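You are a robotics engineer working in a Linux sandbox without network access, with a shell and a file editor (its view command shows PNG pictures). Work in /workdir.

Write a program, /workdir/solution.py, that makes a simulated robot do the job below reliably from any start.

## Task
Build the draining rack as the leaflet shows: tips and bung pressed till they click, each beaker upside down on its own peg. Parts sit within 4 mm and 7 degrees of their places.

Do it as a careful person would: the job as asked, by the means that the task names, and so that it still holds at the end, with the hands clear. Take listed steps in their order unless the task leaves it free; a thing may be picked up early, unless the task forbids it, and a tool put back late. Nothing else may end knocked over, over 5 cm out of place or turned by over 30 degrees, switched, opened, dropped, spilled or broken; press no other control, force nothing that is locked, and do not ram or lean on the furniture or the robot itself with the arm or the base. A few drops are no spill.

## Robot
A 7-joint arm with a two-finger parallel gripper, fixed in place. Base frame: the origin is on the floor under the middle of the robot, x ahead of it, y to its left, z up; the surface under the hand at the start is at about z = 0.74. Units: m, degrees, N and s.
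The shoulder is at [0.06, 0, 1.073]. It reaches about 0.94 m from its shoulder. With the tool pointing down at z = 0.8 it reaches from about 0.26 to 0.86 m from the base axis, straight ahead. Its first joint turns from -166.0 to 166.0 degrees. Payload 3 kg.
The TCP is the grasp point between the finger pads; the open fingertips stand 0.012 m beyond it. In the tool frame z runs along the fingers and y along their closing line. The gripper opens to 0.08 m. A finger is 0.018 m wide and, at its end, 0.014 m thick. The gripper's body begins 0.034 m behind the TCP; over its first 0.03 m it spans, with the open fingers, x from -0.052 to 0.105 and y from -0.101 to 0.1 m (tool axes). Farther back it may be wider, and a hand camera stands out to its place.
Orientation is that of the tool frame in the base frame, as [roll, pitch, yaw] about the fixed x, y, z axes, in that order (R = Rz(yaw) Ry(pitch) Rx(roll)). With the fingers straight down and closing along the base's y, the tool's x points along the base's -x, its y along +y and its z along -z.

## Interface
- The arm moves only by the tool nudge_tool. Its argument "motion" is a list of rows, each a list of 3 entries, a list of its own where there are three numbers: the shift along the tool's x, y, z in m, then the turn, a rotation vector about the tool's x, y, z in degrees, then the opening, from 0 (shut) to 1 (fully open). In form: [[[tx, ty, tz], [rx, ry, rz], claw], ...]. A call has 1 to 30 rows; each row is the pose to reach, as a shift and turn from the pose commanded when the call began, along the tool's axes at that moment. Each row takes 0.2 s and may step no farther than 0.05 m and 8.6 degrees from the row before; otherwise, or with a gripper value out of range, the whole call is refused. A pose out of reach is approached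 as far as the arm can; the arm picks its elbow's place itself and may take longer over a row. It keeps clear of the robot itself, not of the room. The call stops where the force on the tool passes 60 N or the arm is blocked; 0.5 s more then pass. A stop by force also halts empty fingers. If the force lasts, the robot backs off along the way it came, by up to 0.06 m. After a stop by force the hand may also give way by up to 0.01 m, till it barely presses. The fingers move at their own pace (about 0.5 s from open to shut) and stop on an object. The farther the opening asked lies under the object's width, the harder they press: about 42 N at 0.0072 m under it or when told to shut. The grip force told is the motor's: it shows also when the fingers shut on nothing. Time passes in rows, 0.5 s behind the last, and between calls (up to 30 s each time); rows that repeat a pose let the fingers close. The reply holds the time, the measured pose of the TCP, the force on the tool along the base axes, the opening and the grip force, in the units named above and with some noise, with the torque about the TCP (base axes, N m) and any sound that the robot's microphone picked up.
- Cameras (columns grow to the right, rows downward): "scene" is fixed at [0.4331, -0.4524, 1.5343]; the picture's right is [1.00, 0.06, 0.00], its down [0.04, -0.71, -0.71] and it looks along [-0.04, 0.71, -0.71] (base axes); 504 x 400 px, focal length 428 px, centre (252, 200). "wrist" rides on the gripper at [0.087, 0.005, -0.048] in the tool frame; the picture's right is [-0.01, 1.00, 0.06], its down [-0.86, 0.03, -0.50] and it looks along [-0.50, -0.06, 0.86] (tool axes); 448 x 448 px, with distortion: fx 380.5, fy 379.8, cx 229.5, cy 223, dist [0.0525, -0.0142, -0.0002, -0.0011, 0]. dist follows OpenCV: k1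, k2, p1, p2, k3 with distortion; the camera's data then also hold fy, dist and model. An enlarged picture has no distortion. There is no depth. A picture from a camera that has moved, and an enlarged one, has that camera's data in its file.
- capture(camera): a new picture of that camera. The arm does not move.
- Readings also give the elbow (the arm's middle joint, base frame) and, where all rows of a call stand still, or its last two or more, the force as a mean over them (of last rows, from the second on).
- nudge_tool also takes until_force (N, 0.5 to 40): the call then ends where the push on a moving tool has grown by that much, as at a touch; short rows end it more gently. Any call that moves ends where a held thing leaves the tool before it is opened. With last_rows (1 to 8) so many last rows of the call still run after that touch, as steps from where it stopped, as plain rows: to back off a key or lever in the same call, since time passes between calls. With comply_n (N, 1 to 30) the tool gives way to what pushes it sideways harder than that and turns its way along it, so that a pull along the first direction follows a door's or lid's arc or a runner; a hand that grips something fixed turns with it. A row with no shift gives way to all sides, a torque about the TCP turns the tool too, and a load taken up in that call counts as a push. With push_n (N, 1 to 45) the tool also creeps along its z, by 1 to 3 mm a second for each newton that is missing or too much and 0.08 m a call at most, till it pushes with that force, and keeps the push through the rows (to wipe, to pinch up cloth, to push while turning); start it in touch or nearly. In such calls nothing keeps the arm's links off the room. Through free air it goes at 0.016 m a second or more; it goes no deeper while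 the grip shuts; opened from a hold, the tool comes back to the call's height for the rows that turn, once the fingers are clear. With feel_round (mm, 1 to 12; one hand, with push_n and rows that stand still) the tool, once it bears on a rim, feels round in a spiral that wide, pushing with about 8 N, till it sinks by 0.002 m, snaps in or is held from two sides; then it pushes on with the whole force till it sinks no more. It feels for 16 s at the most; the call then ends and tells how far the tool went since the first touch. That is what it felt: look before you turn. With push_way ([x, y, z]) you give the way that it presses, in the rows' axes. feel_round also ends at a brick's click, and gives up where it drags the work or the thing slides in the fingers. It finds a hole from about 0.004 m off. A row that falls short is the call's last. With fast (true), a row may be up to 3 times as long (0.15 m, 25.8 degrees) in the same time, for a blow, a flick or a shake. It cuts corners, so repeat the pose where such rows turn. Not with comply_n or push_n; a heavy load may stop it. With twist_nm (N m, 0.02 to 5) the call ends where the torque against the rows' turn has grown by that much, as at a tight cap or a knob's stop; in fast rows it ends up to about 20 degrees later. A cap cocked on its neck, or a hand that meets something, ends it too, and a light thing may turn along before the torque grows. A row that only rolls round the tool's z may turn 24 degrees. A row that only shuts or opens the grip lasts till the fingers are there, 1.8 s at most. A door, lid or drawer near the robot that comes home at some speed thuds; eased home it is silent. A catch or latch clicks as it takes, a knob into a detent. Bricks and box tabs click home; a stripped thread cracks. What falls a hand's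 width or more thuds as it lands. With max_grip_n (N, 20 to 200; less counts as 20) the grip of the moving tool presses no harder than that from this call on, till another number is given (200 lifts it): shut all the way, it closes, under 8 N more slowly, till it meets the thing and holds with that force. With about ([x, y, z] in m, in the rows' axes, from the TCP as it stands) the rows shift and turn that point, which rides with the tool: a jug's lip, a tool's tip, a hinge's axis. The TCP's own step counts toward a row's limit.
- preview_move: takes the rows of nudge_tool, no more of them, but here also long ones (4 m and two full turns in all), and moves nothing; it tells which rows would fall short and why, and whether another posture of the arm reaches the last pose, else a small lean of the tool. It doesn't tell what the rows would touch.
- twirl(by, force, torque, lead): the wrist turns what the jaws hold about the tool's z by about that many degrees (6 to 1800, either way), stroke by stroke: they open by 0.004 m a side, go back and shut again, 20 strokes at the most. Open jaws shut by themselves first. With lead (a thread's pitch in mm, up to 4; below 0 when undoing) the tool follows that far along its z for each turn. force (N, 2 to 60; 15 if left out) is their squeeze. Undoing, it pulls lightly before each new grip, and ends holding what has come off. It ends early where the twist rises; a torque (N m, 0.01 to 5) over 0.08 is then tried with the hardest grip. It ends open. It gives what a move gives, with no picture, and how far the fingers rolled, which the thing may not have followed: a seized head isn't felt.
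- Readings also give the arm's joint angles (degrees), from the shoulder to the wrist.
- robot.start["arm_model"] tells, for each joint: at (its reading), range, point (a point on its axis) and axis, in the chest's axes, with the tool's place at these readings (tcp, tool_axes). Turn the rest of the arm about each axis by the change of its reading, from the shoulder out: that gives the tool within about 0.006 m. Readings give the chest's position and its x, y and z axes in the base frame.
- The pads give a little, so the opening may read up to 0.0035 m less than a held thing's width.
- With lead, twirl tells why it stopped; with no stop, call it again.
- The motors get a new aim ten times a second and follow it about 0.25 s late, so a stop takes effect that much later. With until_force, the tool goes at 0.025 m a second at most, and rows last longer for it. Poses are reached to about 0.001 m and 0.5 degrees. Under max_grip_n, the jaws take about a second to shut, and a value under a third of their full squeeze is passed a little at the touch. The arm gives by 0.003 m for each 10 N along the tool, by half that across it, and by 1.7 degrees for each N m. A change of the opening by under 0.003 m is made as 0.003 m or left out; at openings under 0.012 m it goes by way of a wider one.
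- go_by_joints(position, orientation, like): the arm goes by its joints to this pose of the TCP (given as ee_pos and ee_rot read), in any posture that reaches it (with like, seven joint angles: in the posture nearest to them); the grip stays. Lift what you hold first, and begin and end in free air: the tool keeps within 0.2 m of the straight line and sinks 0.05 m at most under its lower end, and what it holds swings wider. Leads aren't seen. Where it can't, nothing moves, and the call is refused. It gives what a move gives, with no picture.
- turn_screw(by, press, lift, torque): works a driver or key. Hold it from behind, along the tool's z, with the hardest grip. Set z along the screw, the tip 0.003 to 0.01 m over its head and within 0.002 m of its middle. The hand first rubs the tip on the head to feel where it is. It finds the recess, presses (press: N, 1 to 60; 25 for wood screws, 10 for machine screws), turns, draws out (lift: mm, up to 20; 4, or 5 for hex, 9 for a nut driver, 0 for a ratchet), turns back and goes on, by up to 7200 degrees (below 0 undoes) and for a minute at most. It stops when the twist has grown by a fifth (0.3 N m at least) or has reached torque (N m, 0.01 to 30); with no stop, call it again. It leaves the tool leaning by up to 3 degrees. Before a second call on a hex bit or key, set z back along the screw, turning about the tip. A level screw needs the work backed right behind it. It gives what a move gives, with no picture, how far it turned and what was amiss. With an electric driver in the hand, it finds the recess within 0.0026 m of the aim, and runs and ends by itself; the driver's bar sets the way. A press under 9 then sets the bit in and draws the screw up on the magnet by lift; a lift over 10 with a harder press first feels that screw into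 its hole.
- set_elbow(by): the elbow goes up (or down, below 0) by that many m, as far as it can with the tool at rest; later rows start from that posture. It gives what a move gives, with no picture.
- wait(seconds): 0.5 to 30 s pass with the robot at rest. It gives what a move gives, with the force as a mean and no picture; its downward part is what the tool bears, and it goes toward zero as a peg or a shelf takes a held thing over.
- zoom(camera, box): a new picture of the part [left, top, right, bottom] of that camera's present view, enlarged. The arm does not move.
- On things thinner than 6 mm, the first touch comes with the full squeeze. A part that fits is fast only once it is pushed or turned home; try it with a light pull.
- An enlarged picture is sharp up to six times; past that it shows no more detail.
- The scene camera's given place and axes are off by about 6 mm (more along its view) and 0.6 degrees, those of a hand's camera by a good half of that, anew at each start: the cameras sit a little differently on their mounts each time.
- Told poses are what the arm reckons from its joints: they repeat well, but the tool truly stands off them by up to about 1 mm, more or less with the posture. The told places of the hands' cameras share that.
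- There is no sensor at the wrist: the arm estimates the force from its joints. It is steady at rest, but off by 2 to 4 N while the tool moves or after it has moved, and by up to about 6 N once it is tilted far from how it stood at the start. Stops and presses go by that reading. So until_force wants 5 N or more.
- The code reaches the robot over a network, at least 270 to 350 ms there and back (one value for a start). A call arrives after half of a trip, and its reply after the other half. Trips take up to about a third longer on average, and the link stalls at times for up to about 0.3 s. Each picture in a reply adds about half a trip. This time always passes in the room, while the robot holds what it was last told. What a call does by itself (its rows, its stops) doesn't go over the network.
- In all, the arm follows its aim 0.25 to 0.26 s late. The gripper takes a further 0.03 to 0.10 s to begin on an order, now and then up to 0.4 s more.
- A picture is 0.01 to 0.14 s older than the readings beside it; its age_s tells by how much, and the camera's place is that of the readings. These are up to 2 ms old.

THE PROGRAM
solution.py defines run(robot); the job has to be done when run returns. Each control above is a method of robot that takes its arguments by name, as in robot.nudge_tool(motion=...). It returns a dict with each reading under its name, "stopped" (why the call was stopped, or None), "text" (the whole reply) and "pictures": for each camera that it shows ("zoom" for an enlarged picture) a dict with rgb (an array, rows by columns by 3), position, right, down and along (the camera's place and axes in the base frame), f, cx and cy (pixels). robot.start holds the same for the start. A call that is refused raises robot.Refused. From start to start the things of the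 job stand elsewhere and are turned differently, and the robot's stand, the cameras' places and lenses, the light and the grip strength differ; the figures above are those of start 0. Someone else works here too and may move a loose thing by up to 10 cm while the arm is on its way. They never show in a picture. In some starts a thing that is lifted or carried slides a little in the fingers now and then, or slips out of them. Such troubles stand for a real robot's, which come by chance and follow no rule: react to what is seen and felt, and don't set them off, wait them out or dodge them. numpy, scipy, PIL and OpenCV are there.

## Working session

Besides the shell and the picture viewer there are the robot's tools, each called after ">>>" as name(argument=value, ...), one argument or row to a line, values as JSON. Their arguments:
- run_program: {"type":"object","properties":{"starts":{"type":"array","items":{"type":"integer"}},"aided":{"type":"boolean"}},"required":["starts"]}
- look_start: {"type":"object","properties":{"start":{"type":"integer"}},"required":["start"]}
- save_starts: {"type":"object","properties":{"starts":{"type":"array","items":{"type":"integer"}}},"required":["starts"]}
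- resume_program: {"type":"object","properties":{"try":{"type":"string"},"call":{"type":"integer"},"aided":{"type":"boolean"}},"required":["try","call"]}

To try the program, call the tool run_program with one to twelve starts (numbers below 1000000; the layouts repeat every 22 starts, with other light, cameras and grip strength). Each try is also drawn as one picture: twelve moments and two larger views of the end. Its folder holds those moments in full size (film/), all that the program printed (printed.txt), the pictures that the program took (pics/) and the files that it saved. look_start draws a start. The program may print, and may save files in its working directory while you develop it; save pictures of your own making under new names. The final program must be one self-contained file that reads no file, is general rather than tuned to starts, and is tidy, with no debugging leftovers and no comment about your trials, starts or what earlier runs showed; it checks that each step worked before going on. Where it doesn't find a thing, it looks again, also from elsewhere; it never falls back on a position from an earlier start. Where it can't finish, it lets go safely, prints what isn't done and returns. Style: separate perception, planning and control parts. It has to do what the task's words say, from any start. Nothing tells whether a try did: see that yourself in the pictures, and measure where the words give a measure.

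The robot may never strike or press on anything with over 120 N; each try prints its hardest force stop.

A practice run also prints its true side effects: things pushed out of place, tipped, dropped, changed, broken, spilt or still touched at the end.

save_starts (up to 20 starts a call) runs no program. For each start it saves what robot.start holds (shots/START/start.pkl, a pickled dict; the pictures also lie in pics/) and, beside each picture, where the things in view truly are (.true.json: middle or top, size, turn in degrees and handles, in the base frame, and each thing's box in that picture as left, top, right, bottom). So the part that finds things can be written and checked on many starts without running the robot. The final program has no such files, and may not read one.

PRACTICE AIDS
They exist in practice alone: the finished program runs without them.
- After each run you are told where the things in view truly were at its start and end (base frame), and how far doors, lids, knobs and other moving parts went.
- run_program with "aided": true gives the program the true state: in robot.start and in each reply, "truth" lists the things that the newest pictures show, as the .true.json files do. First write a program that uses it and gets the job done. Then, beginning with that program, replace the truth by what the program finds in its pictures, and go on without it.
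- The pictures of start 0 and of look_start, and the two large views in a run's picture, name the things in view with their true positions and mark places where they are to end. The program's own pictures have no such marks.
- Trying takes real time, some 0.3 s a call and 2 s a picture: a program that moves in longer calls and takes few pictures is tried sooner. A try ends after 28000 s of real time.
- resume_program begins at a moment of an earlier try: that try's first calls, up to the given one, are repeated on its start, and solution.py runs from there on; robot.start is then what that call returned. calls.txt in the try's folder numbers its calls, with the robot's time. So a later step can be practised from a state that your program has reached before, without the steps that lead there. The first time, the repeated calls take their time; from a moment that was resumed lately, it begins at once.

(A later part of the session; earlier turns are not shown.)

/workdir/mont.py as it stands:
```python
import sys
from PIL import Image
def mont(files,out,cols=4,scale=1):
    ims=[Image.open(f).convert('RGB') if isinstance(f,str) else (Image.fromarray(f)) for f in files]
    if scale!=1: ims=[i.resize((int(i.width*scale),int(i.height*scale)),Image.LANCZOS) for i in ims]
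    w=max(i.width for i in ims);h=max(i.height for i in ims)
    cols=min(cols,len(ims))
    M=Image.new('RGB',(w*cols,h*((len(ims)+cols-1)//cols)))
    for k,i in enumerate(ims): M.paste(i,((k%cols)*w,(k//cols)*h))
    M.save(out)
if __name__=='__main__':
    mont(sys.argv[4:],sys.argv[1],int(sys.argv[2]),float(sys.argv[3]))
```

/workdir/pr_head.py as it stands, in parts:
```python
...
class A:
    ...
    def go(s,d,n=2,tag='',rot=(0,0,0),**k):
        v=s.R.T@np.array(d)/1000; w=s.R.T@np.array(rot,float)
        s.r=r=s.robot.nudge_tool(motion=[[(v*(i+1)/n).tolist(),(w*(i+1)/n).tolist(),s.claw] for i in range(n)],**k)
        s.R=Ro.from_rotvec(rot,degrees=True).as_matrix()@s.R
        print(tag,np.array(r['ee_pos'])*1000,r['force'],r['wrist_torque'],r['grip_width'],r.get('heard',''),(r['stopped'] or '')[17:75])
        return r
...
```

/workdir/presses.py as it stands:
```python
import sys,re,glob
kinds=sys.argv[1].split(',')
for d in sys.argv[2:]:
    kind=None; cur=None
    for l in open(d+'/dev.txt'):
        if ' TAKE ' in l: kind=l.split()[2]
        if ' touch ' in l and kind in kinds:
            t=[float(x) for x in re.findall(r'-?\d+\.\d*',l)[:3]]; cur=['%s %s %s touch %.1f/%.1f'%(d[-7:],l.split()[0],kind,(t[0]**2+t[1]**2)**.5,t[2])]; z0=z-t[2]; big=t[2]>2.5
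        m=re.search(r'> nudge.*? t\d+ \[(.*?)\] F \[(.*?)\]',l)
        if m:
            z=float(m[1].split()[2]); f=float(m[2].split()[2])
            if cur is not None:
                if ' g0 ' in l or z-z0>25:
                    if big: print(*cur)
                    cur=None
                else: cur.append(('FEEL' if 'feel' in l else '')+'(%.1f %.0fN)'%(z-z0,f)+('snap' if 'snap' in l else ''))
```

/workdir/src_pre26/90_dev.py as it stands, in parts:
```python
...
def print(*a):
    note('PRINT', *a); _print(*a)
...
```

View /workdir/runs/026_start42/film.png

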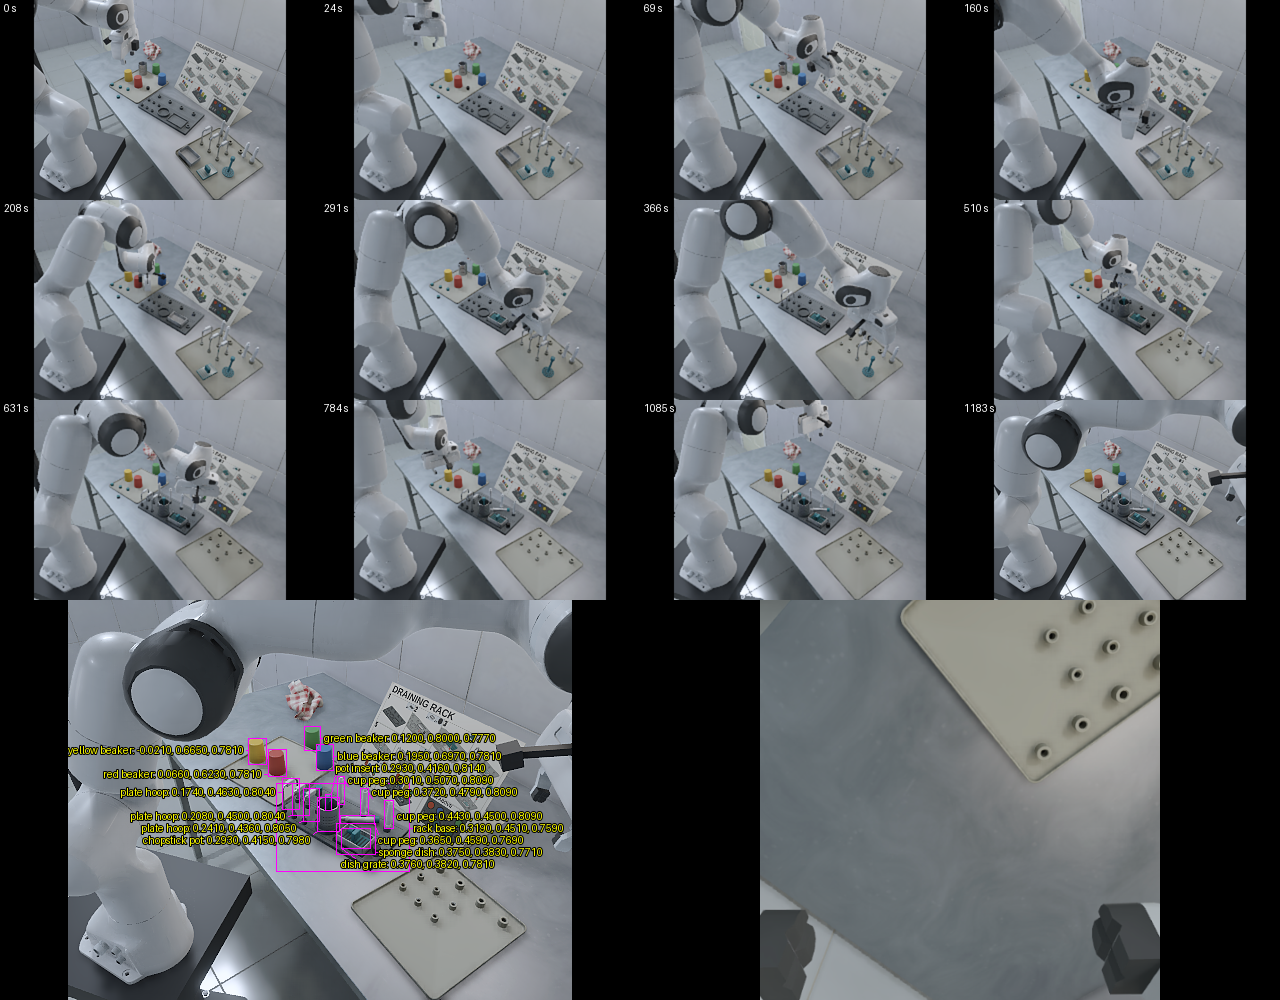

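```bash
cd /workdir && cat > raw.py <<'E'
import sys,glob,cv2,numpy as np
d=sys.argv[1];cols=int(sys.argv[2]);size=int(sys.argv[3]);a,b=int(sys.argv[4]),int(sys.argv[5])
fs=[f for f in sorted(glob.glob('/workdir/runs/%s/pics/*_wrist.png'%d)) if a<=int(f.split('/')[-1].split('_')[0])<=b]
fs.sort(key=lambda f:int(f.split('/')[-1].split('_')[0]))
ims=[]
for f in fs:
    im=cv2.resize(cv2.imread(f),(size,size),interpolation=cv2.INTER_AREA);cv2.putText(im,f.split('/')[-1].split('_')[0],(3,14),0,0.5,(0,255,255),1);ims.append(im)
while len(ims)%cols: ims.append(0*ims[0])
cv2.imwrite('/tmp/s.png',np.vstack([np.hstack(ims[i:i+cols]) for i in range(0,len(ims),cols)]));print(len(fs))
E
ls runs/026_start42/pics | grep png | tr '\n' ' ' | sed 's/_wrist.png//g'; echo; cat runs/026_start42/pics/003_wrist.json; ls runs/026_start42/film; cat lib.py
```

```text
000_scene.png 000 003 006 008 011 013 016 018 020 023 026 028 030 033 035 037 040 043 045 048 050 053 057 060 062 065 068 070 073 077 079 085 088 092 094 098 101 105 116 119 121 124 127 130 133 138 142 144 146 149 153 155 164 167 169 172 175 178 180 189 192 194 197 201 204 206 220 223 226 228 231 234 236 242 245 247 249 253 256 258 263 265 268 270 273 276 278 287 290 292 294 297 301 303 312 315 318 320 324 327 329 339 341 343 345 348 351 353 363 366 368 370 373 377 379 388 391 394 396 399 401 405 407 409 411 413 415 417 419 421 424 426 428 430 432 434 436 439 441 445 448 450 456 458 461 463 466 468 470 472 475 478 480 487 490 493 495 497 499 502 504 508 513 515 517 519 523 525 527 530 532 534 536 538 540 542 544 546 548 550 554 556 558 560 562 565 567 569 571 573 575 577 579 581 583 585 591 593 595 597 599 601 603 605 607 609 611 613 615 617 622 625 627 629 631 633 635 637 639 641 643 645 647 649 
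{"position": [0.4653, 0.1728, 1.2095], "right": [-0.4219, 0.9061, 0.03], "down": [0.8892, 0.4071, 0.2089], "along": [0.1771, 0.1148, -0.9775], "f": 408.4, "cx": 225.4, "cy": 221.6, "fy": 406.8, "dist": [-0.0093, -0.0061, -0.0001, -0.0007, 0], "model": "radial", "age_s": 0.041}00_0s.png
01_24s.png
02_69s.png
03_160s.png
04_208s.png
05_291s.png
06_366s.png
07_510s.png
08_631s.png
09_784s.png
10_1085s.png
11_1183s.png
import glob,pickle,time,sys,json,os
os.environ.setdefault('OPENBLAS_NUM_THREADS','1')
for _f in sorted(glob.glob('/workdir/src/[1-8]*.py')): exec(compile(open(_f).read(),_f,'exec'))
from mont import mont
def note(*a): print('   ',*a)
np.set_printoptions(precision=2,suppress=True,linewidth=170)
def draw(view,things,k=2,others=()):
    im=cv2.resize(view.rgb,None,fx=k,fy=k,interpolation=cv2.INTER_CUBIC)
    for t in things:
        _,px,_,_=outline(t.shape,view,inverse(view.pose)@t.pose,[o for o in others if o is not t])
        for u,v in (px+.5)*k-.5: cv2.circle(im,(int(round(u)),int(round(v))),1 if k>1.5 else 0,(255,0,0),-1)
    return im
from PIL import Image
class Run:
    def __init__(s,d):
        s.d=d if os.path.isdir(d) else '/workdir/runs/'+d
        D=pickle.load(open(s.d+'/dev.pkl','rb')); s.calls=D['calls']; s.states=D['states']; s.start=D['start']; s.D=D
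        s.camera=Camera(s.start)
        if s.states:
            st=s.states[0]; s.camera.error=st['error']; s.camera.cast=st['cast']; s.camera.told=st['told']
        files=sorted((f for f in glob.glob(s.d+'/pics/*.png') if not os.path.basename(f).startswith('000')),key=lambda f:int(os.path.basename(f).split('_')[0]))
        s.shots=[i+1 for i,c in enumerate(s.calls) if c[0] in('capture','zoom')]
        if len(files)!=len(s.shots): print('pics',len(files),'shots',len(s.shots))
        s.files=dict(zip(s.shots,files)); s.kin=Kinematics(s.start)
    def reading(s,n):
        while n>0 and 'ee_pos' not in s.calls[n-1][2]: n-=1
        return s.calls[n-1][2] if n else s.start
    def view(s,n):
        j=json.load(open(s.files[n][:-3]+'json')); j['rgb']=np.array(Image.open(s.files[n]).convert('RGB'))
        if 'f' not in j: j['f']=j['fx']
        v=View(j,s.camera,s.reading(n)['grip_width']); v.n=n; return v
    def scene(s,n,views=False):
        st=([t for t in s.states if t['n']<=n] or s.states[:1])[-1]
        sc=Scene(Thing(Shape(RACK,st['scale'],2.5),st['rack']),st['scale'],s.kin.shoulder)
        sc.leaflet=Thing(Shape(LEAFLET,spacing=3),st['leaflet']); sc.table=st.get('table'); sc.hues=st['hues']
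        mk=lambda l:[Thing(sc.kinds[k].shape,p,sc.kinds[k],hue=h) for k,p,h in l]
        sc.first_parts=mk(st.get('first',s.states[0]['loose'])); sc.bumps=st.get('bumps')
        if views: sc.first_views=[s.view(m) for m in st['first_views']]
        sc.loose=[Thing(sc.kinds[k].shape,p,sc.kinds[k],hue=h) for k,p,h in st['loose']]
        sc.fitted={k:Thing(sc.kinds[k[0]].shape,p,sc.kinds[k[0]],hue=h) for k,(p,h) in st['fitted'].items()}
        return sc
def save(path,ims,cols):
    h=max(i.shape[0] for i in ims); w=max(i.shape[1] for i in ims); rows=-(-len(ims)//cols)
    M=np.zeros((rows*h,cols*w,3),np.uint8)
    for k,i in enumerate(ims): M[k//cols*h:k//cols*h+i.shape[0],k%cols*w:k%cols*w+i.shape[1]]=i
    Image.fromarray(M).save(path)
def label(im,t):
    im=np.ascontiguousarray(im); cv2.putText(im,str(t),(4,16),0,0.55,(255,255,0),2); return im
def dpose(a, b):
    return '%s %s' % ((b - a)[:3, 3] * 1000, turn_vector(b[:3, :3] @ a[:3, :3].T))
_runs={}
def case(n):
    d,i,j,k,call,tilt=pickle.load(open('/workdir/cases.pkl','rb'))[n]
    if d not in _runs: _runs.clear(); _runs[d]=Run(d)
    r=_runs[d]; keep=r.states; r.states=keep[:i+1]; sc=r.scene(call); r.states=keep
    for key in [key for key,t in sc.fitted.items() if t.pose[0,3]<-1]: del sc.fitted[key]
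    return r,sc,sc.loose[j],Planner(r.kin,r.camera,sc),call
def plan_view(sc,part=None,tools=(),k=420,extra=()):
    im=np.full((int(1.25*k),int(1.75*k),3),255,np.uint8)
    P=lambda p:np.int32(np.c_[(1.0-np.asarray(p).reshape(-1,3)[:,1])*k,(1.1-np.asarray(p).reshape(-1,3)[:,0])*k])
    for q in P(sc.table): cv2.circle(im,tuple(map(int,q)),2,(215,240,215),-1)
    for rr in (.4,.6,.8): cv2.circle(im,tuple(map(int,P(sc.shoulder)[0])),int(rr*k),(200,200,200),1)
    for q in P(sc.bumps): cv2.circle(im,tuple(map(int,q)),0,(150,100,0),-1)
    for t in [*sc.things(),*extra]: cv2.polylines(im,[cv2.convexHull(P(t.corners))],True,(255,0,0) if t is part or t in extra else (0,0,0),2 if t is part else 1)
    for t in tools:
        for q in P(apply(t,HAND)): cv2.circle(im,tuple(map(int,q)),0,(0,0,255),-1)
    return im
```

```bash
cd /workdir && python3 raw.py 026_start42 8 200 315 450
```

```text
47
```

View /tmp/s.png

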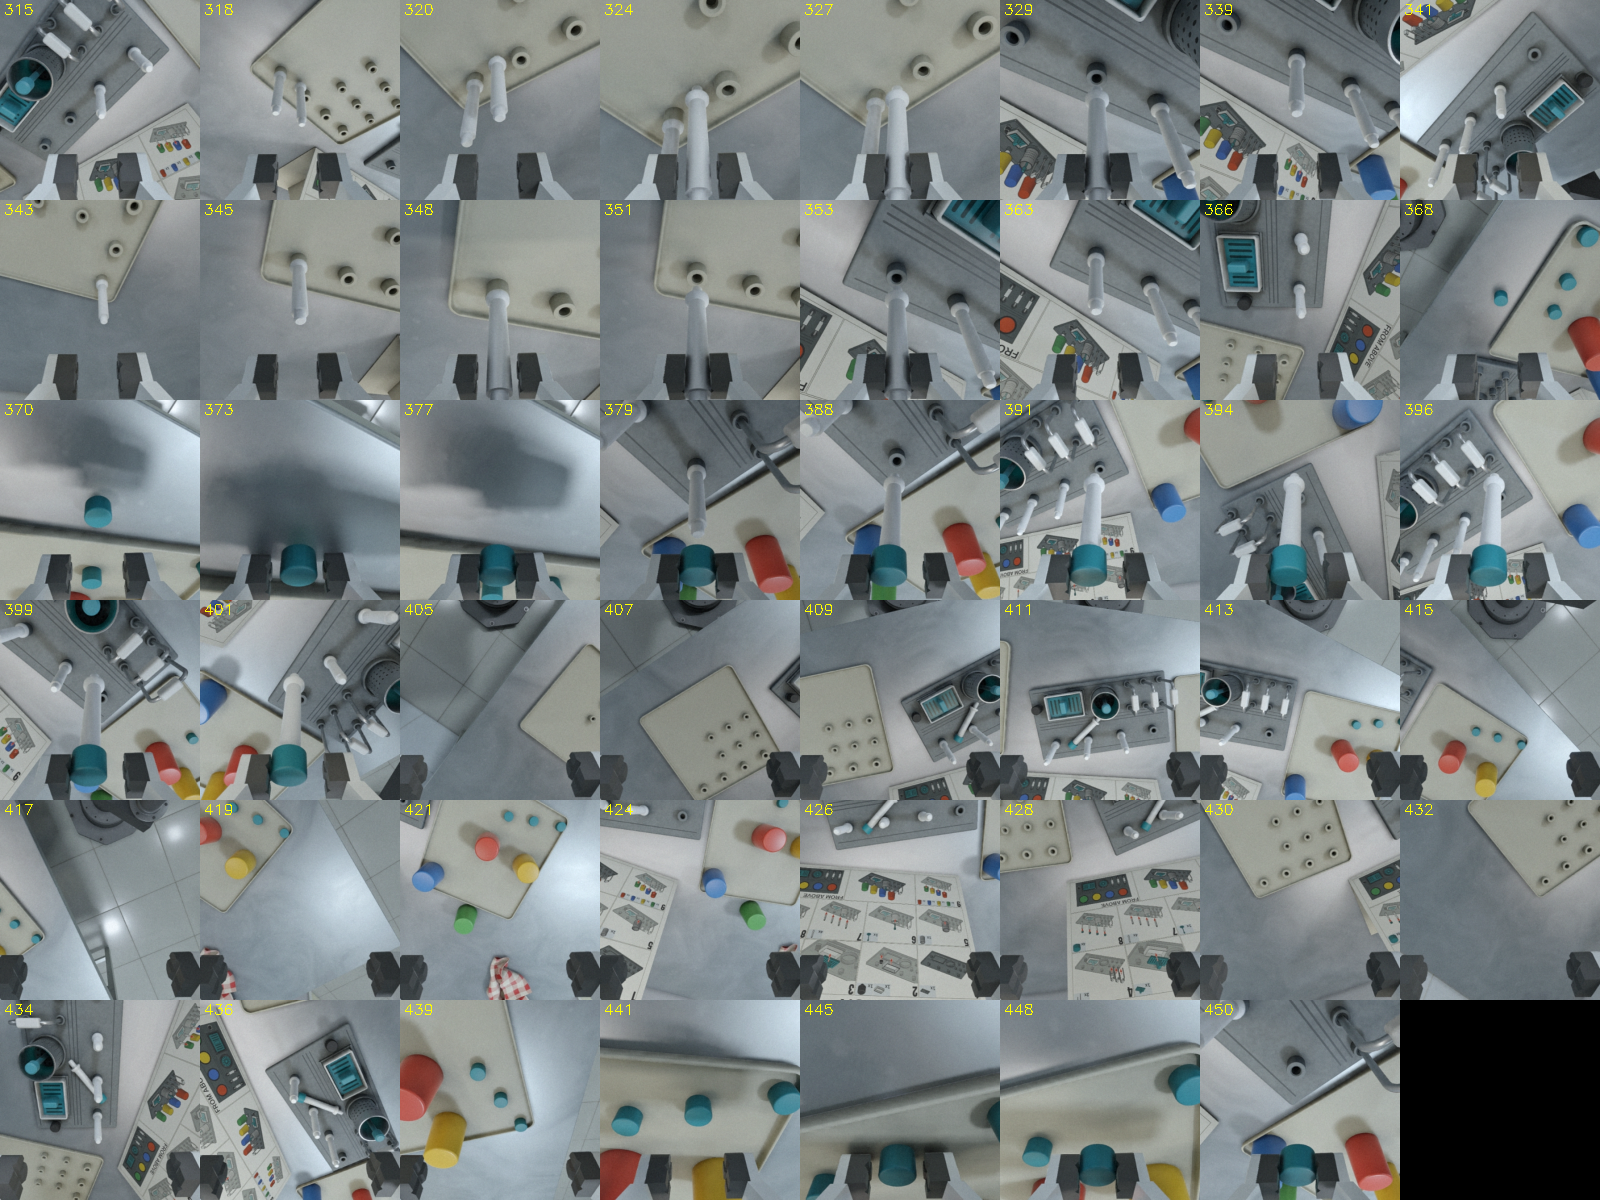

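```bash
cd /workdir && python3 - <<'E'
import cv2,numpy as np,json
ims=[]
for n in (373,377,379,388,391,394,399,401):
    im=cv2.imread('runs/026_start42/pics/%03d_wrist.png'%n)[260:448,90:350]
    im=cv2.resize(im,None,fx=1.6,fy=1.6,interpolation=cv2.INTER_CUBIC);cv2.putText(im,str(n),(3,14),0,0.5,(0,255,255),1);ims.append(im)
cv2.imwrite('/tmp/s.png',np.vstack([np.hstack(ims[:4]),np.hstack(ims[4:])]))
E
grep -c capture runs/026_start42/calls.txt; grep -n capture runs/026_start42/calls.txt | sed -n '100,112p'; ls runs/026_start42/pics | grep wrist.png | grep -v ^000 | grep -n "^379\|^388"
```

```text
223
293:293 587.9 s capture
302:302 601.6 s capture
304:304 606.1 s capture
306:306 612.6 s capture
308:308 616.7 s capture
311:311 621.9 s capture
314:314 625.7 s capture
316:316 629.7 s capture
325:325 643.9 s capture
328:328 649.2 s capture
330:330 654.8 s capture
332:332 658.7 s capture
335:335 663.0 s capture
114:379_wrist.png
115:388_wrist.png
```

View /tmp/s.png

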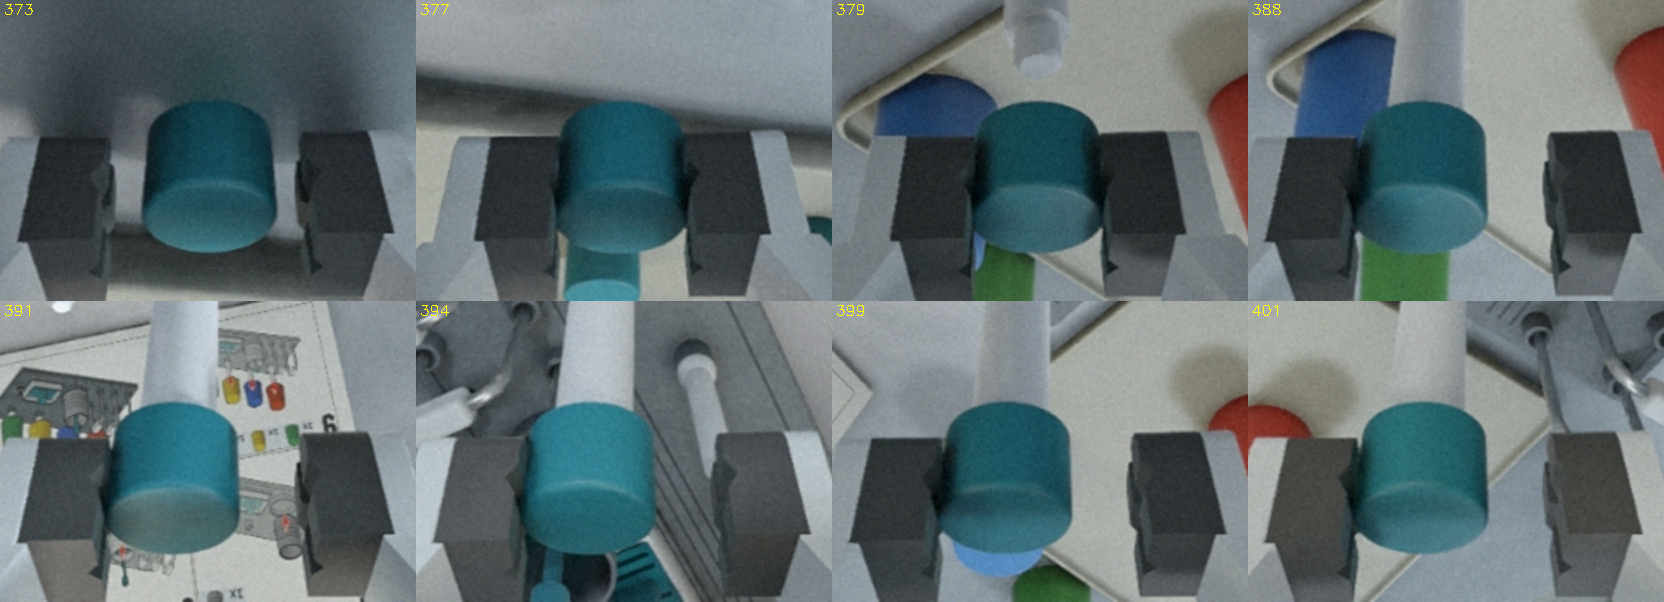

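```bash
cd /workdir && grep capture runs/026_start42/calls.txt | sed -n '112,116p'; sed -n '338,354p' runs/026_start42/calls.txt | tr '\n' ';'; echo; python3 - <<'E'
for d in ('43','58','60'):
    L=[l.split() for l in open('/workdir/runs/026_start%s/calls.txt'%d)]
    print(d,set(' '.join(l[3:]) for l in L))
    run=[]
    for i,l in enumerate(L):
        if l[3]=='nudge_tool': run.append((l[0],round(float(l[1])-float(L[i-1][1]),1)))
        else:
            if len(run)>=7 and d=='43': print(run[0][0],[r[1] for r in run])
            run=[]
E
cat probe_lib.py | head -40; cat pr_head.py | head -30; python3 presses.py tip runs/025_start1[5-9] | cut -c1-200
```

```text
335 663.0 s capture
338 666.8 s capture
340 670.4 s capture
349 683.9 s capture
352 688.6 s capture
338 666.8 s capture;339 670.0 s nudge_tool;340 670.4 s capture;341 671.9 s nudge_tool;342 674.3 s nudge_tool;343 675.7 s nudge_tool;344 677.1 s nudge_tool;345 678.6 s nudge_tool;346 680.0 s nudge_tool;347 681.5 s nudge_tool;348 683.5 s nudge_tool;349 683.9 s capture;350 685.5 s nudge_tool;351 688.3 s go_by_joints;352 688.6 s capture;353 691.1 s nudge_tool;354 694.8 s nudge_tool;
43 {'nudge_tool', 'capture', 'go_by_joints'}
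87 [1.4, 1.9, 1.5, 1.5, 1.4, 1.5, 1.5, 2.0]
99 [2.0, 3.9, 2.0, 1.4, 1.5, 1.4, 1.4, 1.1, 1.8, 1.4]
144 [1.5, 2.7, 1.4, 1.5, 1.4, 1.5, 1.4, 2.0]
169 [1.6, 2.5, 1.5, 1.4, 1.4, 1.5, 2.0]
193 [1.6, 2.6, 1.4, 1.4, 1.5, 1.4, 2.1]
254 [1.5, 2.4, 1.4, 1.5, 1.4, 1.5, 1.6, 1.9, 2.2]
280 [1.5, 2.4, 1.4, 1.5, 1.5, 1.4, 1.7, 1.8, 2.3]
304 [1.6, 2.3, 1.4, 1.5, 1.5, 1.4, 1.6, 1.7, 2.3]
328 [1.5, 2.3, 1.4, 1.5, 1.5, 1.4, 1.5, 1.4, 2.3]
352 [1.4, 2.4, 1.4, 1.4, 1.4, 1.4, 1.9, 2.1]
375 [1.5, 2.2, 1.5, 1.4, 1.4, 1.5, 1.4, 2.0]
399 [1.5, 2.1, 1.5, 1.4, 1.4, 1.5, 1.4, 1.5, 2.0]
424 [1.5, 2.1, 1.4, 1.5, 1.5, 1.4, 1.4, 1.5, 1.8]
58 {'nudge_tool', 'capture', 'go_by_joints'}
60 {'nudge_tool', 'capture', 'go_by_joints'}
import numpy as np, time, pickle
from scipy.spatial.transform import Rotation as Rot
def Rz(a): return Rot.from_euler('z',a,degrees=True).as_matrix()
def Ry(a): return Rot.from_euler('y',a,degrees=True).as_matrix()
def Rx(a): return Rot.from_euler('x',a,degrees=True).as_matrix()
DOWN=np.diag([-1.,1,-1])
def tool(yaw,pitch=0,roll=0): return Rz(yaw)@DOWN@Ry(pitch)@Rx(roll)
class A:
    verbose=False
    def __init__(s,robot):
        s.r=robot; s.take(robot.start); s.claw=1.0
        c=robot.start['pictures']['wrist']
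        s.cp=s.R.T@(c['position']-s.p); s.ca=s.R.T@c['along']
    def take(s,r):
        s.last=r; s.p=np.array(r['ee_pos']); s.R=Rot.from_euler('xyz',r['ee_rot'],degrees=True).as_matrix()
    def go(s,p,R=None,claw=None,step=0.04,hold=0,**kw):
        R=s.R if R is None else R
        if claw is not None: s.claw=claw
        while True:
            d=s.R.T@(np.array(p)-s.p); w=Rot.from_matrix(s.R.T@R).as_rotvec(degrees=True)
            n=int(max(np.linalg.norm(d)/step,np.linalg.norm(w)/8))+1
            rows=[[list(d*k/n),list(w*k/n),s.claw] for k in range(1,n+1)]
            rows+=rows[-1:]*hold
            t=time.time()
            s.take(s.r.nudge_tool(motion=rows[:30],**kw))
            s.verbose and print('go',n,'rt %.2f'%(time.time()-t),'t',s.last['time_s'],'err',np.round((s.p-p)*1000,1),np.round(Rot.from_matrix(R.T@s.R).as_rotvec(degrees=True),2),s.last['stopped'],s.last['force'],s.last['joint angles'],s.last['grip_width'])
            if len(rows)<=30 or s.last['stopped']: return s.last
    def view(s,tgt,dist,yaw,pitch=0,roll=0):
        R=tool(yaw,pitch,roll)
        s.go(np.array(tgt)-R@(s.ca*dist+s.cp),R)
    def shot(s,tag,tgt=None,size=None,cam='wrist'):
        if not hasattr(s,'log'): s.log=[]
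        if tgt is None:
            p=s.r.capture(camera=cam)['pictures'][cam]
        else:
            c=s.r.start['pictures'][cam]
            C=np.array([c['right'],c['down'],c['along']]).T; o=c['position']
            if cam=='wrist':
                R0=Rot.from_euler('xyz',s.r.start['ee_rot'],degrees=True).as_matrix()
                C=s.R@R0.T@C; o=s.p+s.R@s.cp
import numpy as np
from scipy.spatial.transform import Rotation as Ro
np.set_printoptions(precision=1,suppress=True)
class A:
    def __init__(s,robot): s.robot=robot; s.r=robot.start; s.claw=0; s.R=Ro.from_euler('xyz',s.r['ee_rot'],degrees=True).as_matrix()
    def go(s,d,n=2,tag='',rot=(0,0,0),**k):
        v=s.R.T@np.array(d)/1000; w=s.R.T@np.array(rot,float)
        s.r=r=s.robot.nudge_tool(motion=[[(v*(i+1)/n).tolist(),(w*(i+1)/n).tolist(),s.claw] for i in range(n)],**k)
        s.R=Ro.from_rotvec(rot,degrees=True).as_matrix()@s.R
        print(tag,np.array(r['ee_pos'])*1000,r['force'],r['wrist_torque'],r['grip_width'],r.get('heard',''),(r['stopped'] or '')[17:75])
        return r
    def ramp(s,step=1,top=50,n=30):
        for k in range(n):
            r=s.go((0,0,-step))
            if r['stopped'] or r['force'][2]>top or r.get('heard'): break
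start15 339 tip touch 1.0/6.9 (4.8 9N) (-0.4 10N)snap (-0.4 21N) (-0.9 23N) (-1.0 25N) (-0.9 2N)
start15 364 tip touch 0.9/7.1 (4.8 9N) (-0.1 13N)snap (-0.2 22N) (-0.8 24N) (-0.8 4N)
start15 407 tip touch 1.1/6.7 (4.3 10N) (-0.1 14N)snap (-0.1 24N) (-0.2 2N)
start15 430 tip touch 1.8/5.4 (4.8 11N) (-0.5 13N)snap (-0.8 25N) (-0.7 1N)
start16 406 tip touch 0.4/2.9 (-0.6 5N) (-0.9 16N) (-1.1 24N) (-1.0 1N)
start16 448 tip touch 0.8/3.4 (0.3 8N) (-0.6 19N) (-0.7 25N) (-0.6 1N)
start17 384 tip touch 0.0/3.5 (0.0 5N) (-0.4 18N) (-0.4 24N) (-0.5 29N) (-0.2 0N)
start17 409 tip touch 1.2/3.9 (0.3 6N) (-0.1 19N) (-0.2 24N) (0.0 1N)
start17 434 tip touch 0.0/4.3 (1.6 6N) (-0.1 17N)snap (-0.2 25N) (0.1 1N)
start18 351 tip touch 0.8/7.2 (5.9 11N) (5.5 20N) (3.6 27N) (3.1 32N) (-1.5 32N)snap (-1.3 3N)
start18 376 tip touch 0.9/7.1 (5.8 12N) (4.2 19N) (3.0 29N) (-0.4 3N)snap (-0.4 3N)
start18 414 tip touch 0.8/6.9 (6.0 11N) (5.9 21N) (5.9 28N) (3.0 31N) (-1.2 30N)snap (-1.1 3N)
start18 441 tip touch 1.1/7.5 (6.8 11N) (4.7 19N) (3.9 26N) (-0.2 27N)snap (0.1 2N)
start19 331 tip touch 1.0/6.5 (5.5 13N) (3.6 22N) (3.2 27N) (-1.2 27N)snap (-1.0 3N)
start19 355 tip touch 1.5/6.5 (5.2 13N) (2.9 20N) (-1.0 19N)snap (-1.1 24N) (-1.0 3N)
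start19 379 tip touch 0.7/6.8 (5.4 11N) (3.2 19N) (-1.1 23N)snap (-1.1 27N) (-1.0 4N)
start19 427 tip touch 1.2/7.0 (5.7 13N) (3.8 19N) (-0.7 23N)snap (-0.5 27N) (-0.4 3N)
```

```bash
cd /workdir && cat pr_head.py > solution.py && cat >> solution.py <<'E'
def run(robot):
    print(robot.start['text'])
    a=A(robot); w=robot.start['grip_width']; a.claw=w/0.08
    robot.capture(camera='wrist')
    a.go((0,0,8),tag='up'); print(a.r['finger_force']); robot.capture(camera='wrist')
    for k in (4,8,12,20,30):
        a.claw=(w+k/1000)/0.08
        a.go((0,0,0),tag='open%d'%k); print(a.r['finger_force']); robot.capture(camera='wrist')
E
```

```text
(no output)
```

>>> resume_program(
  try="026_start42",
  call=347,
)

```text
start 42: the program ran to its end; ended at 693 s after 13 calls; force stops 0; side effects: none; picture: runs/027_start42/film.png
truly, at the start (base frame, m): rack base middle [0.319, 0.452, 0.759], turned -22.0 degrees; plate hoop middle [0.528, 0.307, 0.793], turned -40.0 degrees; plate hoop middle [0.566, 0.276, 0.793], turned -40.0 degrees; plate hoop middle [0.603, 0.244, 0.793], turned -40.0 degrees; cup peg middle [0.589, 0.364, 0.797], turned -40.0 degrees; red beaker middle [0.066, 0.619, 0.781], turned -165.0 degrees; cup peg middle [0.61, 0.334, 0.796], turned 38.0 degrees; blue beaker middle [0.197, 0.689, 0.781], turned -50.0 degrees; cup peg middle [0.692, 0.267, 0.796], turned -38.0 degrees; yellow beaker middle [-0.02, 0.663, 0.781], turned 48.0 degrees; cup peg middle [0.726, 0.251, 0.797], turned -40.0 degrees; green beaker middle [0.12, 0.8, 0.777], turned 118.0 degrees; chopstick pot middle [0.041, 0.76, 0.787], turned 167.0 degrees; pot insert middle [0.636, 0.173, 0.798], turned 115.0 degrees; sponge dish middle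 [0.473, 0.198, 0.759], turned -35.0 degrees; dish grate middle [0.556, 0.15, 0.765], turned 46.0 degrees
truly, at the end (base frame, m): rack base middle [0.319, 0.451, 0.759], turned -22.0 degrees; plate hoop middle [0.174, 0.463, 0.804], turned -22.0 degrees; plate hoop middle [0.208, 0.45, 0.804], turned -22.0 degrees; plate hoop middle [0.241, 0.436, 0.805], turned -22.0 degrees; cup peg middle [0.229, 0.536, 0.809], turned -42.0 degrees; red beaker middle [0.066, 0.619, 0.781], turned -165.0 degrees; cup peg middle [0.301, 0.507, 0.809], turned 91.0 degrees; blue beaker middle [0.197, 0.689, 0.781], turned -50.0 degrees; cup peg middle [0.372, 0.479, 0.809], turned 48.0 degrees; yellow beaker middle [-0.02, 0.663, 0.781], turned 48.0 degrees; cup peg middle [0.443, 0.45, 0.809], turned -5.0 degrees; green beaker middle [0.12, 0.8, 0.777], turned 118.0 degrees; chopstick pot middle [0.293, 0.415, 0.798], turned 167.0 degrees; pot insert middle [0.293, 0.416, 0.814], turned 163.0 degrees; sponge dish middle [0.374, 0.383, 0.771], turned -22.0 degrees; dish grate middle [0.375, 0.383, 0.781], turned 158.0 degrees
time_s: 681.5
ee_pos: [0.2301, 0.5363, 0.8637]
ee_rot: [179.8, -0.6, -61.8]
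force: [-1.9, -1.3, 0.7]
mean force: [-1.84, -1.42, 0.65]
wrist_torque: [0.11, -0.09, 0.02]
grip_width: 0.0286
finger_force: 0.1
joint angles: [44.1, 23.6, 28.1, 123.8, -18.7, 37.2, -32.9]
elbow: [0.1719, 0.1619, 1.333]
joints allow a turn about the tool's z of: [190.0, -200.0]
chest position: [0.0001, -0.0001, 1.0731]
chest axes: [[1.0, 0.0, 0.0], [0.0, 1.0, 0.0], [0.0, 0.0, 1.0]]
up [229.4 536.1 871.9] [-1.5, -1.3, -1.3] [0.0, 0.04, -0.02] 0.0286  
0.1
open4 [230.5 536.7 871.6] [-1.2, -1.5, -0.8] [0.14, 0.09, 0.06] 0.0326  
0.1
open8 [230.6 536.7 871.7] [-1.1, -1.4, -1.0] [0.12, 0.09, 0.04] 0.0367  
0.0
open12 [230.6 536.7 871.7] [-1.2, -1.6, -0.9] [0.12, 0.07, 0.06] 0.0405  
0.0
open20 [230.5 536.7 871.7] [-1.2, -1.4, -0.8] [0.11, 0.09, 0.05] 0.0486  
0.2
open30 [230.6 536.7 871.7] [-0.9, -1.6, -0.9] [0.14, 0.12, 0.05] 0.0585  
0.0
```

```bash
cd /workdir && python3 raw.py 027_start42 4 400 1 999; ls runs/027_start42/pics
```

```text
7
388_wrist.json
388_wrist.png
390_wrist.json
390_wrist.png
392_wrist.json
392_wrist.png
394_wrist.json
394_wrist.png
396_wrist.json
396_wrist.png
398_wrist.json
398_wrist.png
400_wrist.json
400_wrist.png
```

View /tmp/s.png

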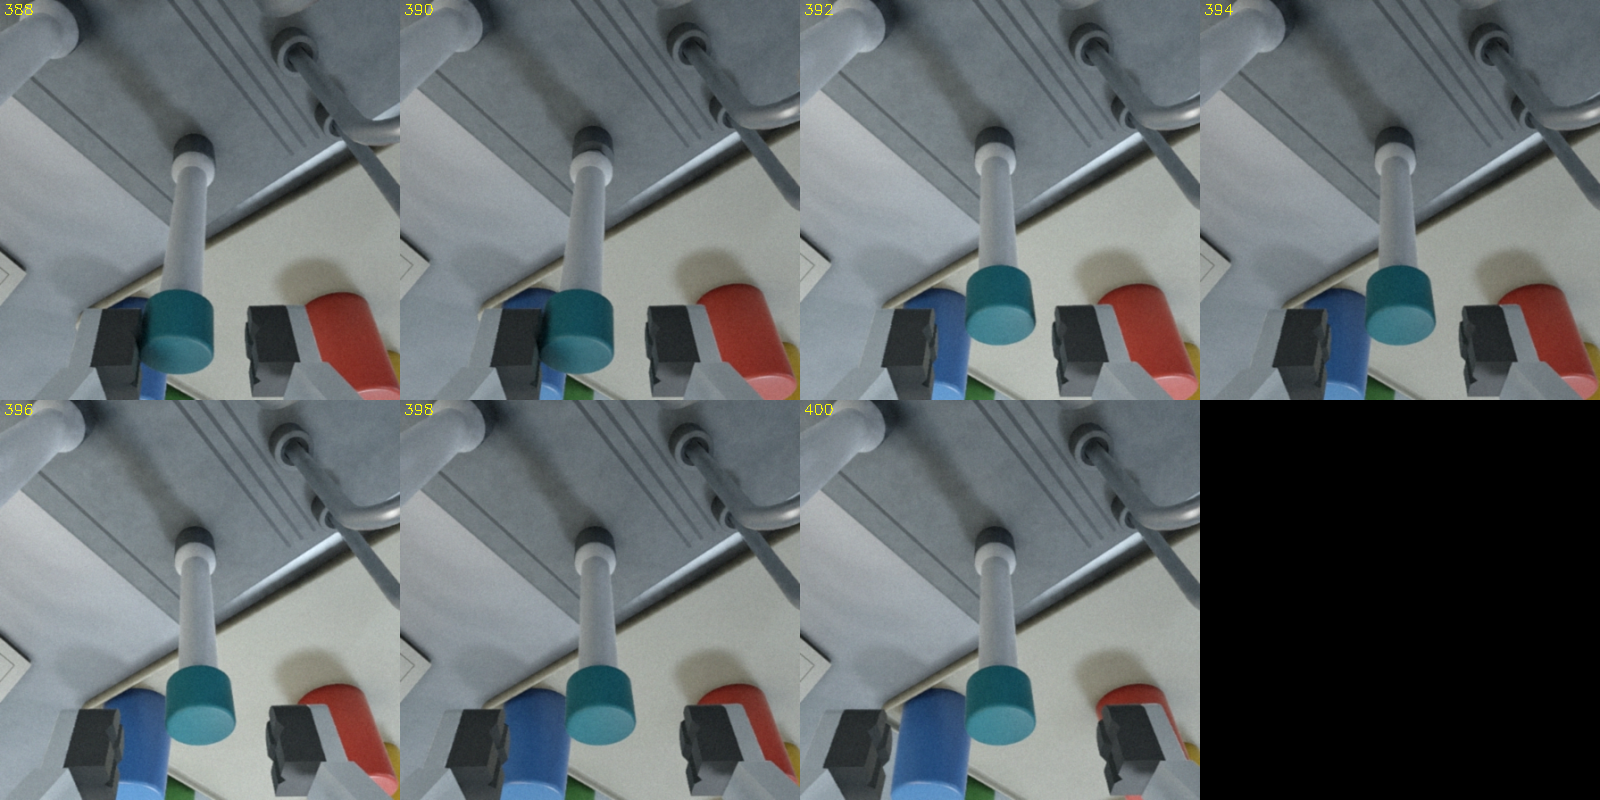

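```bash
cd /workdir && cat > solution.py <<'E'
def run(robot):
    print(robot.start['text'])
    robot.capture(camera='wrist')
E
python3 raw.py 026_start43 6 260 90 135
```

```text
10
```

View /tmp/s.png

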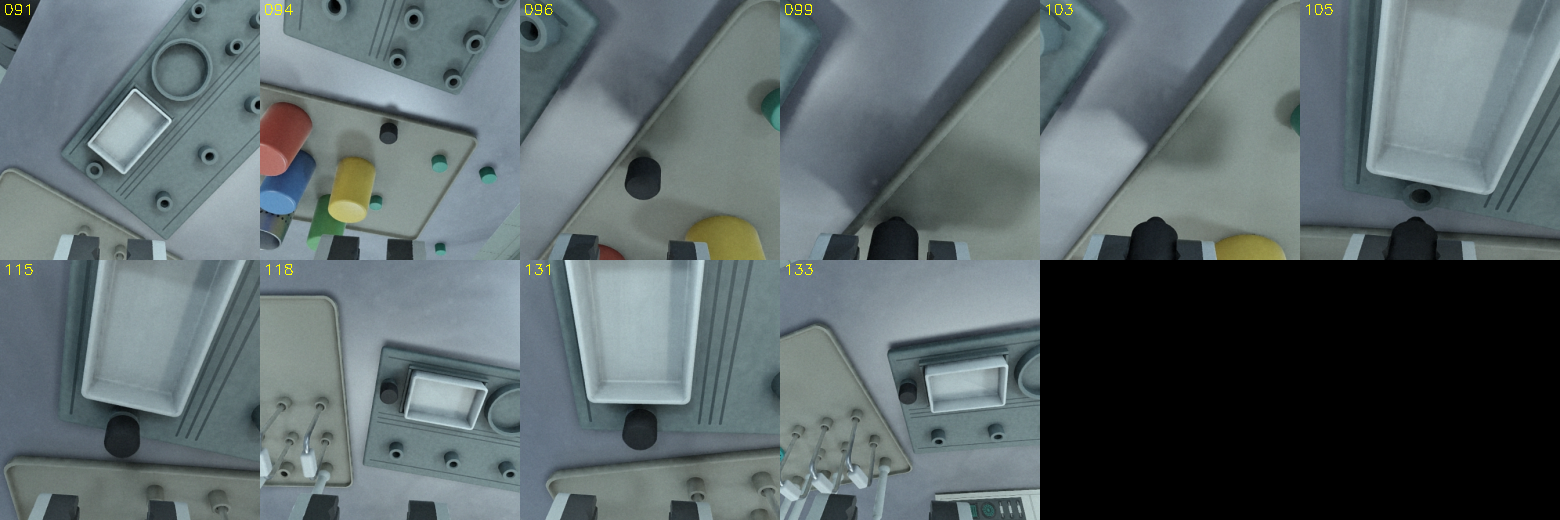

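>>> resume_program(
  try="026_start43",
  call=105,
)

```text
start 43: the program ran to its end; ended at 252 s after 1 calls; force stops 1, the hardest at 130 N; side effects: rack bung is still touched; picture: runs/028_start43/film.png
truly, at the start (base frame, m): rack base middle [0.425, 0.37, 0.754], turned -58.0 degrees; plate hoop middle [0.558, 0.211, 0.786], turned -47.0 degrees; plate hoop middle [0.59, 0.176, 0.786], turned -47.0 degrees; plate hoop middle [0.623, 0.141, 0.786], turned -47.0 degrees; cup peg middle [0.625, 0.257, 0.791], turned -47.0 degrees; blue beaker middle [0.304, 0.671, 0.775], turned 148.0 degrees; cup peg middle [0.677, 0.195, 0.79], turned -90.0 degrees; yellow beaker middle [0.246, 0.616, 0.775], turned 49.0 degrees; cup peg middle [0.7, 0.154, 0.79], turned -39.0 degrees; green beaker middle [0.21, 0.698, 0.775], turned 83.0 degrees; cup peg middle [0.74, 0.132, 0.791], turned -47.0 degrees; red beaker middle [0.352, 0.623, 0.775], turned -43.0 degrees; chopstick pot middle [0.278, 0.733, 0.781], turned -122.0 degrees; pot insert middle [0.676, 0.083, 0.791], turned -47.0 degrees; sponge dish middle [0.5, 0.118, 0.754], turned 120.0 degrees; dish grate middle [0.621, 0.038, 0.76], turned 47.0 degrees
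truly, at the end (base frame, m): rack base middle [0.425, 0.37, 0.754], turned -58.0 degrees; cup peg middle [0.625, 0.257, 0.791], turned -47.0 degrees; blue beaker middle [0.304, 0.671, 0.775], turned 148.0 degrees; cup peg middle [0.677, 0.195, 0.79], turned -90.0 degrees; yellow beaker middle [0.246, 0.616, 0.775], turned 49.0 degrees; cup peg middle [0.7, 0.154, 0.79], turned -39.0 degrees; green beaker middle [0.21, 0.698, 0.775], turned 83.0 degrees; cup peg middle [0.74, 0.132, 0.791], turned -47.0 degrees; red beaker middle [0.352, 0.623, 0.775], turned -43.0 degrees; chopstick pot middle [0.278, 0.733, 0.781], turned -122.0 degrees; sponge dish middle [0.429, 0.285, 0.765], turned 123.0 degrees; peg tip middle [0.007, 0.629, 0.746], turned 55.0 degrees; peg tip middle [0.183, 0.634, 0.749], turned -14.0 degrees; peg tip middle [0.199, 0.516, 0.749], turned 10.0 degrees; peg tip middle [0.142, 0.478, 0.746], turned 19.0 degrees; drain bung middle [0.462, 0.233, 0.766], turned -110.0 degrees
time_s: 251.6
ee_pos: [0.4627, 0.2334, 0.7897]
ee_rot: [179.8, 0.1, 120.0]
force: [-1.7, -0.1, 3.8]
wrist_torque: [-0.03, -0.12, 0.15]
grip_width: 0.0
finger_force: 0.5
joint angles: [34.5, 20.4, -3.7, 142.9, 4.2, 16.6, 87.1]
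elbow: [0.2169, 0.1019, 1.34]
joints allow a turn about the tool's z of: [70.0, -340.0]
chest position: [0.0001, -0.0, 1.0729]
chest axes: [[1.0, 0.0, 0.0001], [0.0, 1.0, 0.0001], [-0.0001, -0.0001, 1.0]]
heard: snap
stops so far: 1, the hardest at 130 N
stopped in row 3: the force on the tool passed its limit at 130 N (the readings are from after the stop); the commanded pose is now the measured one
```

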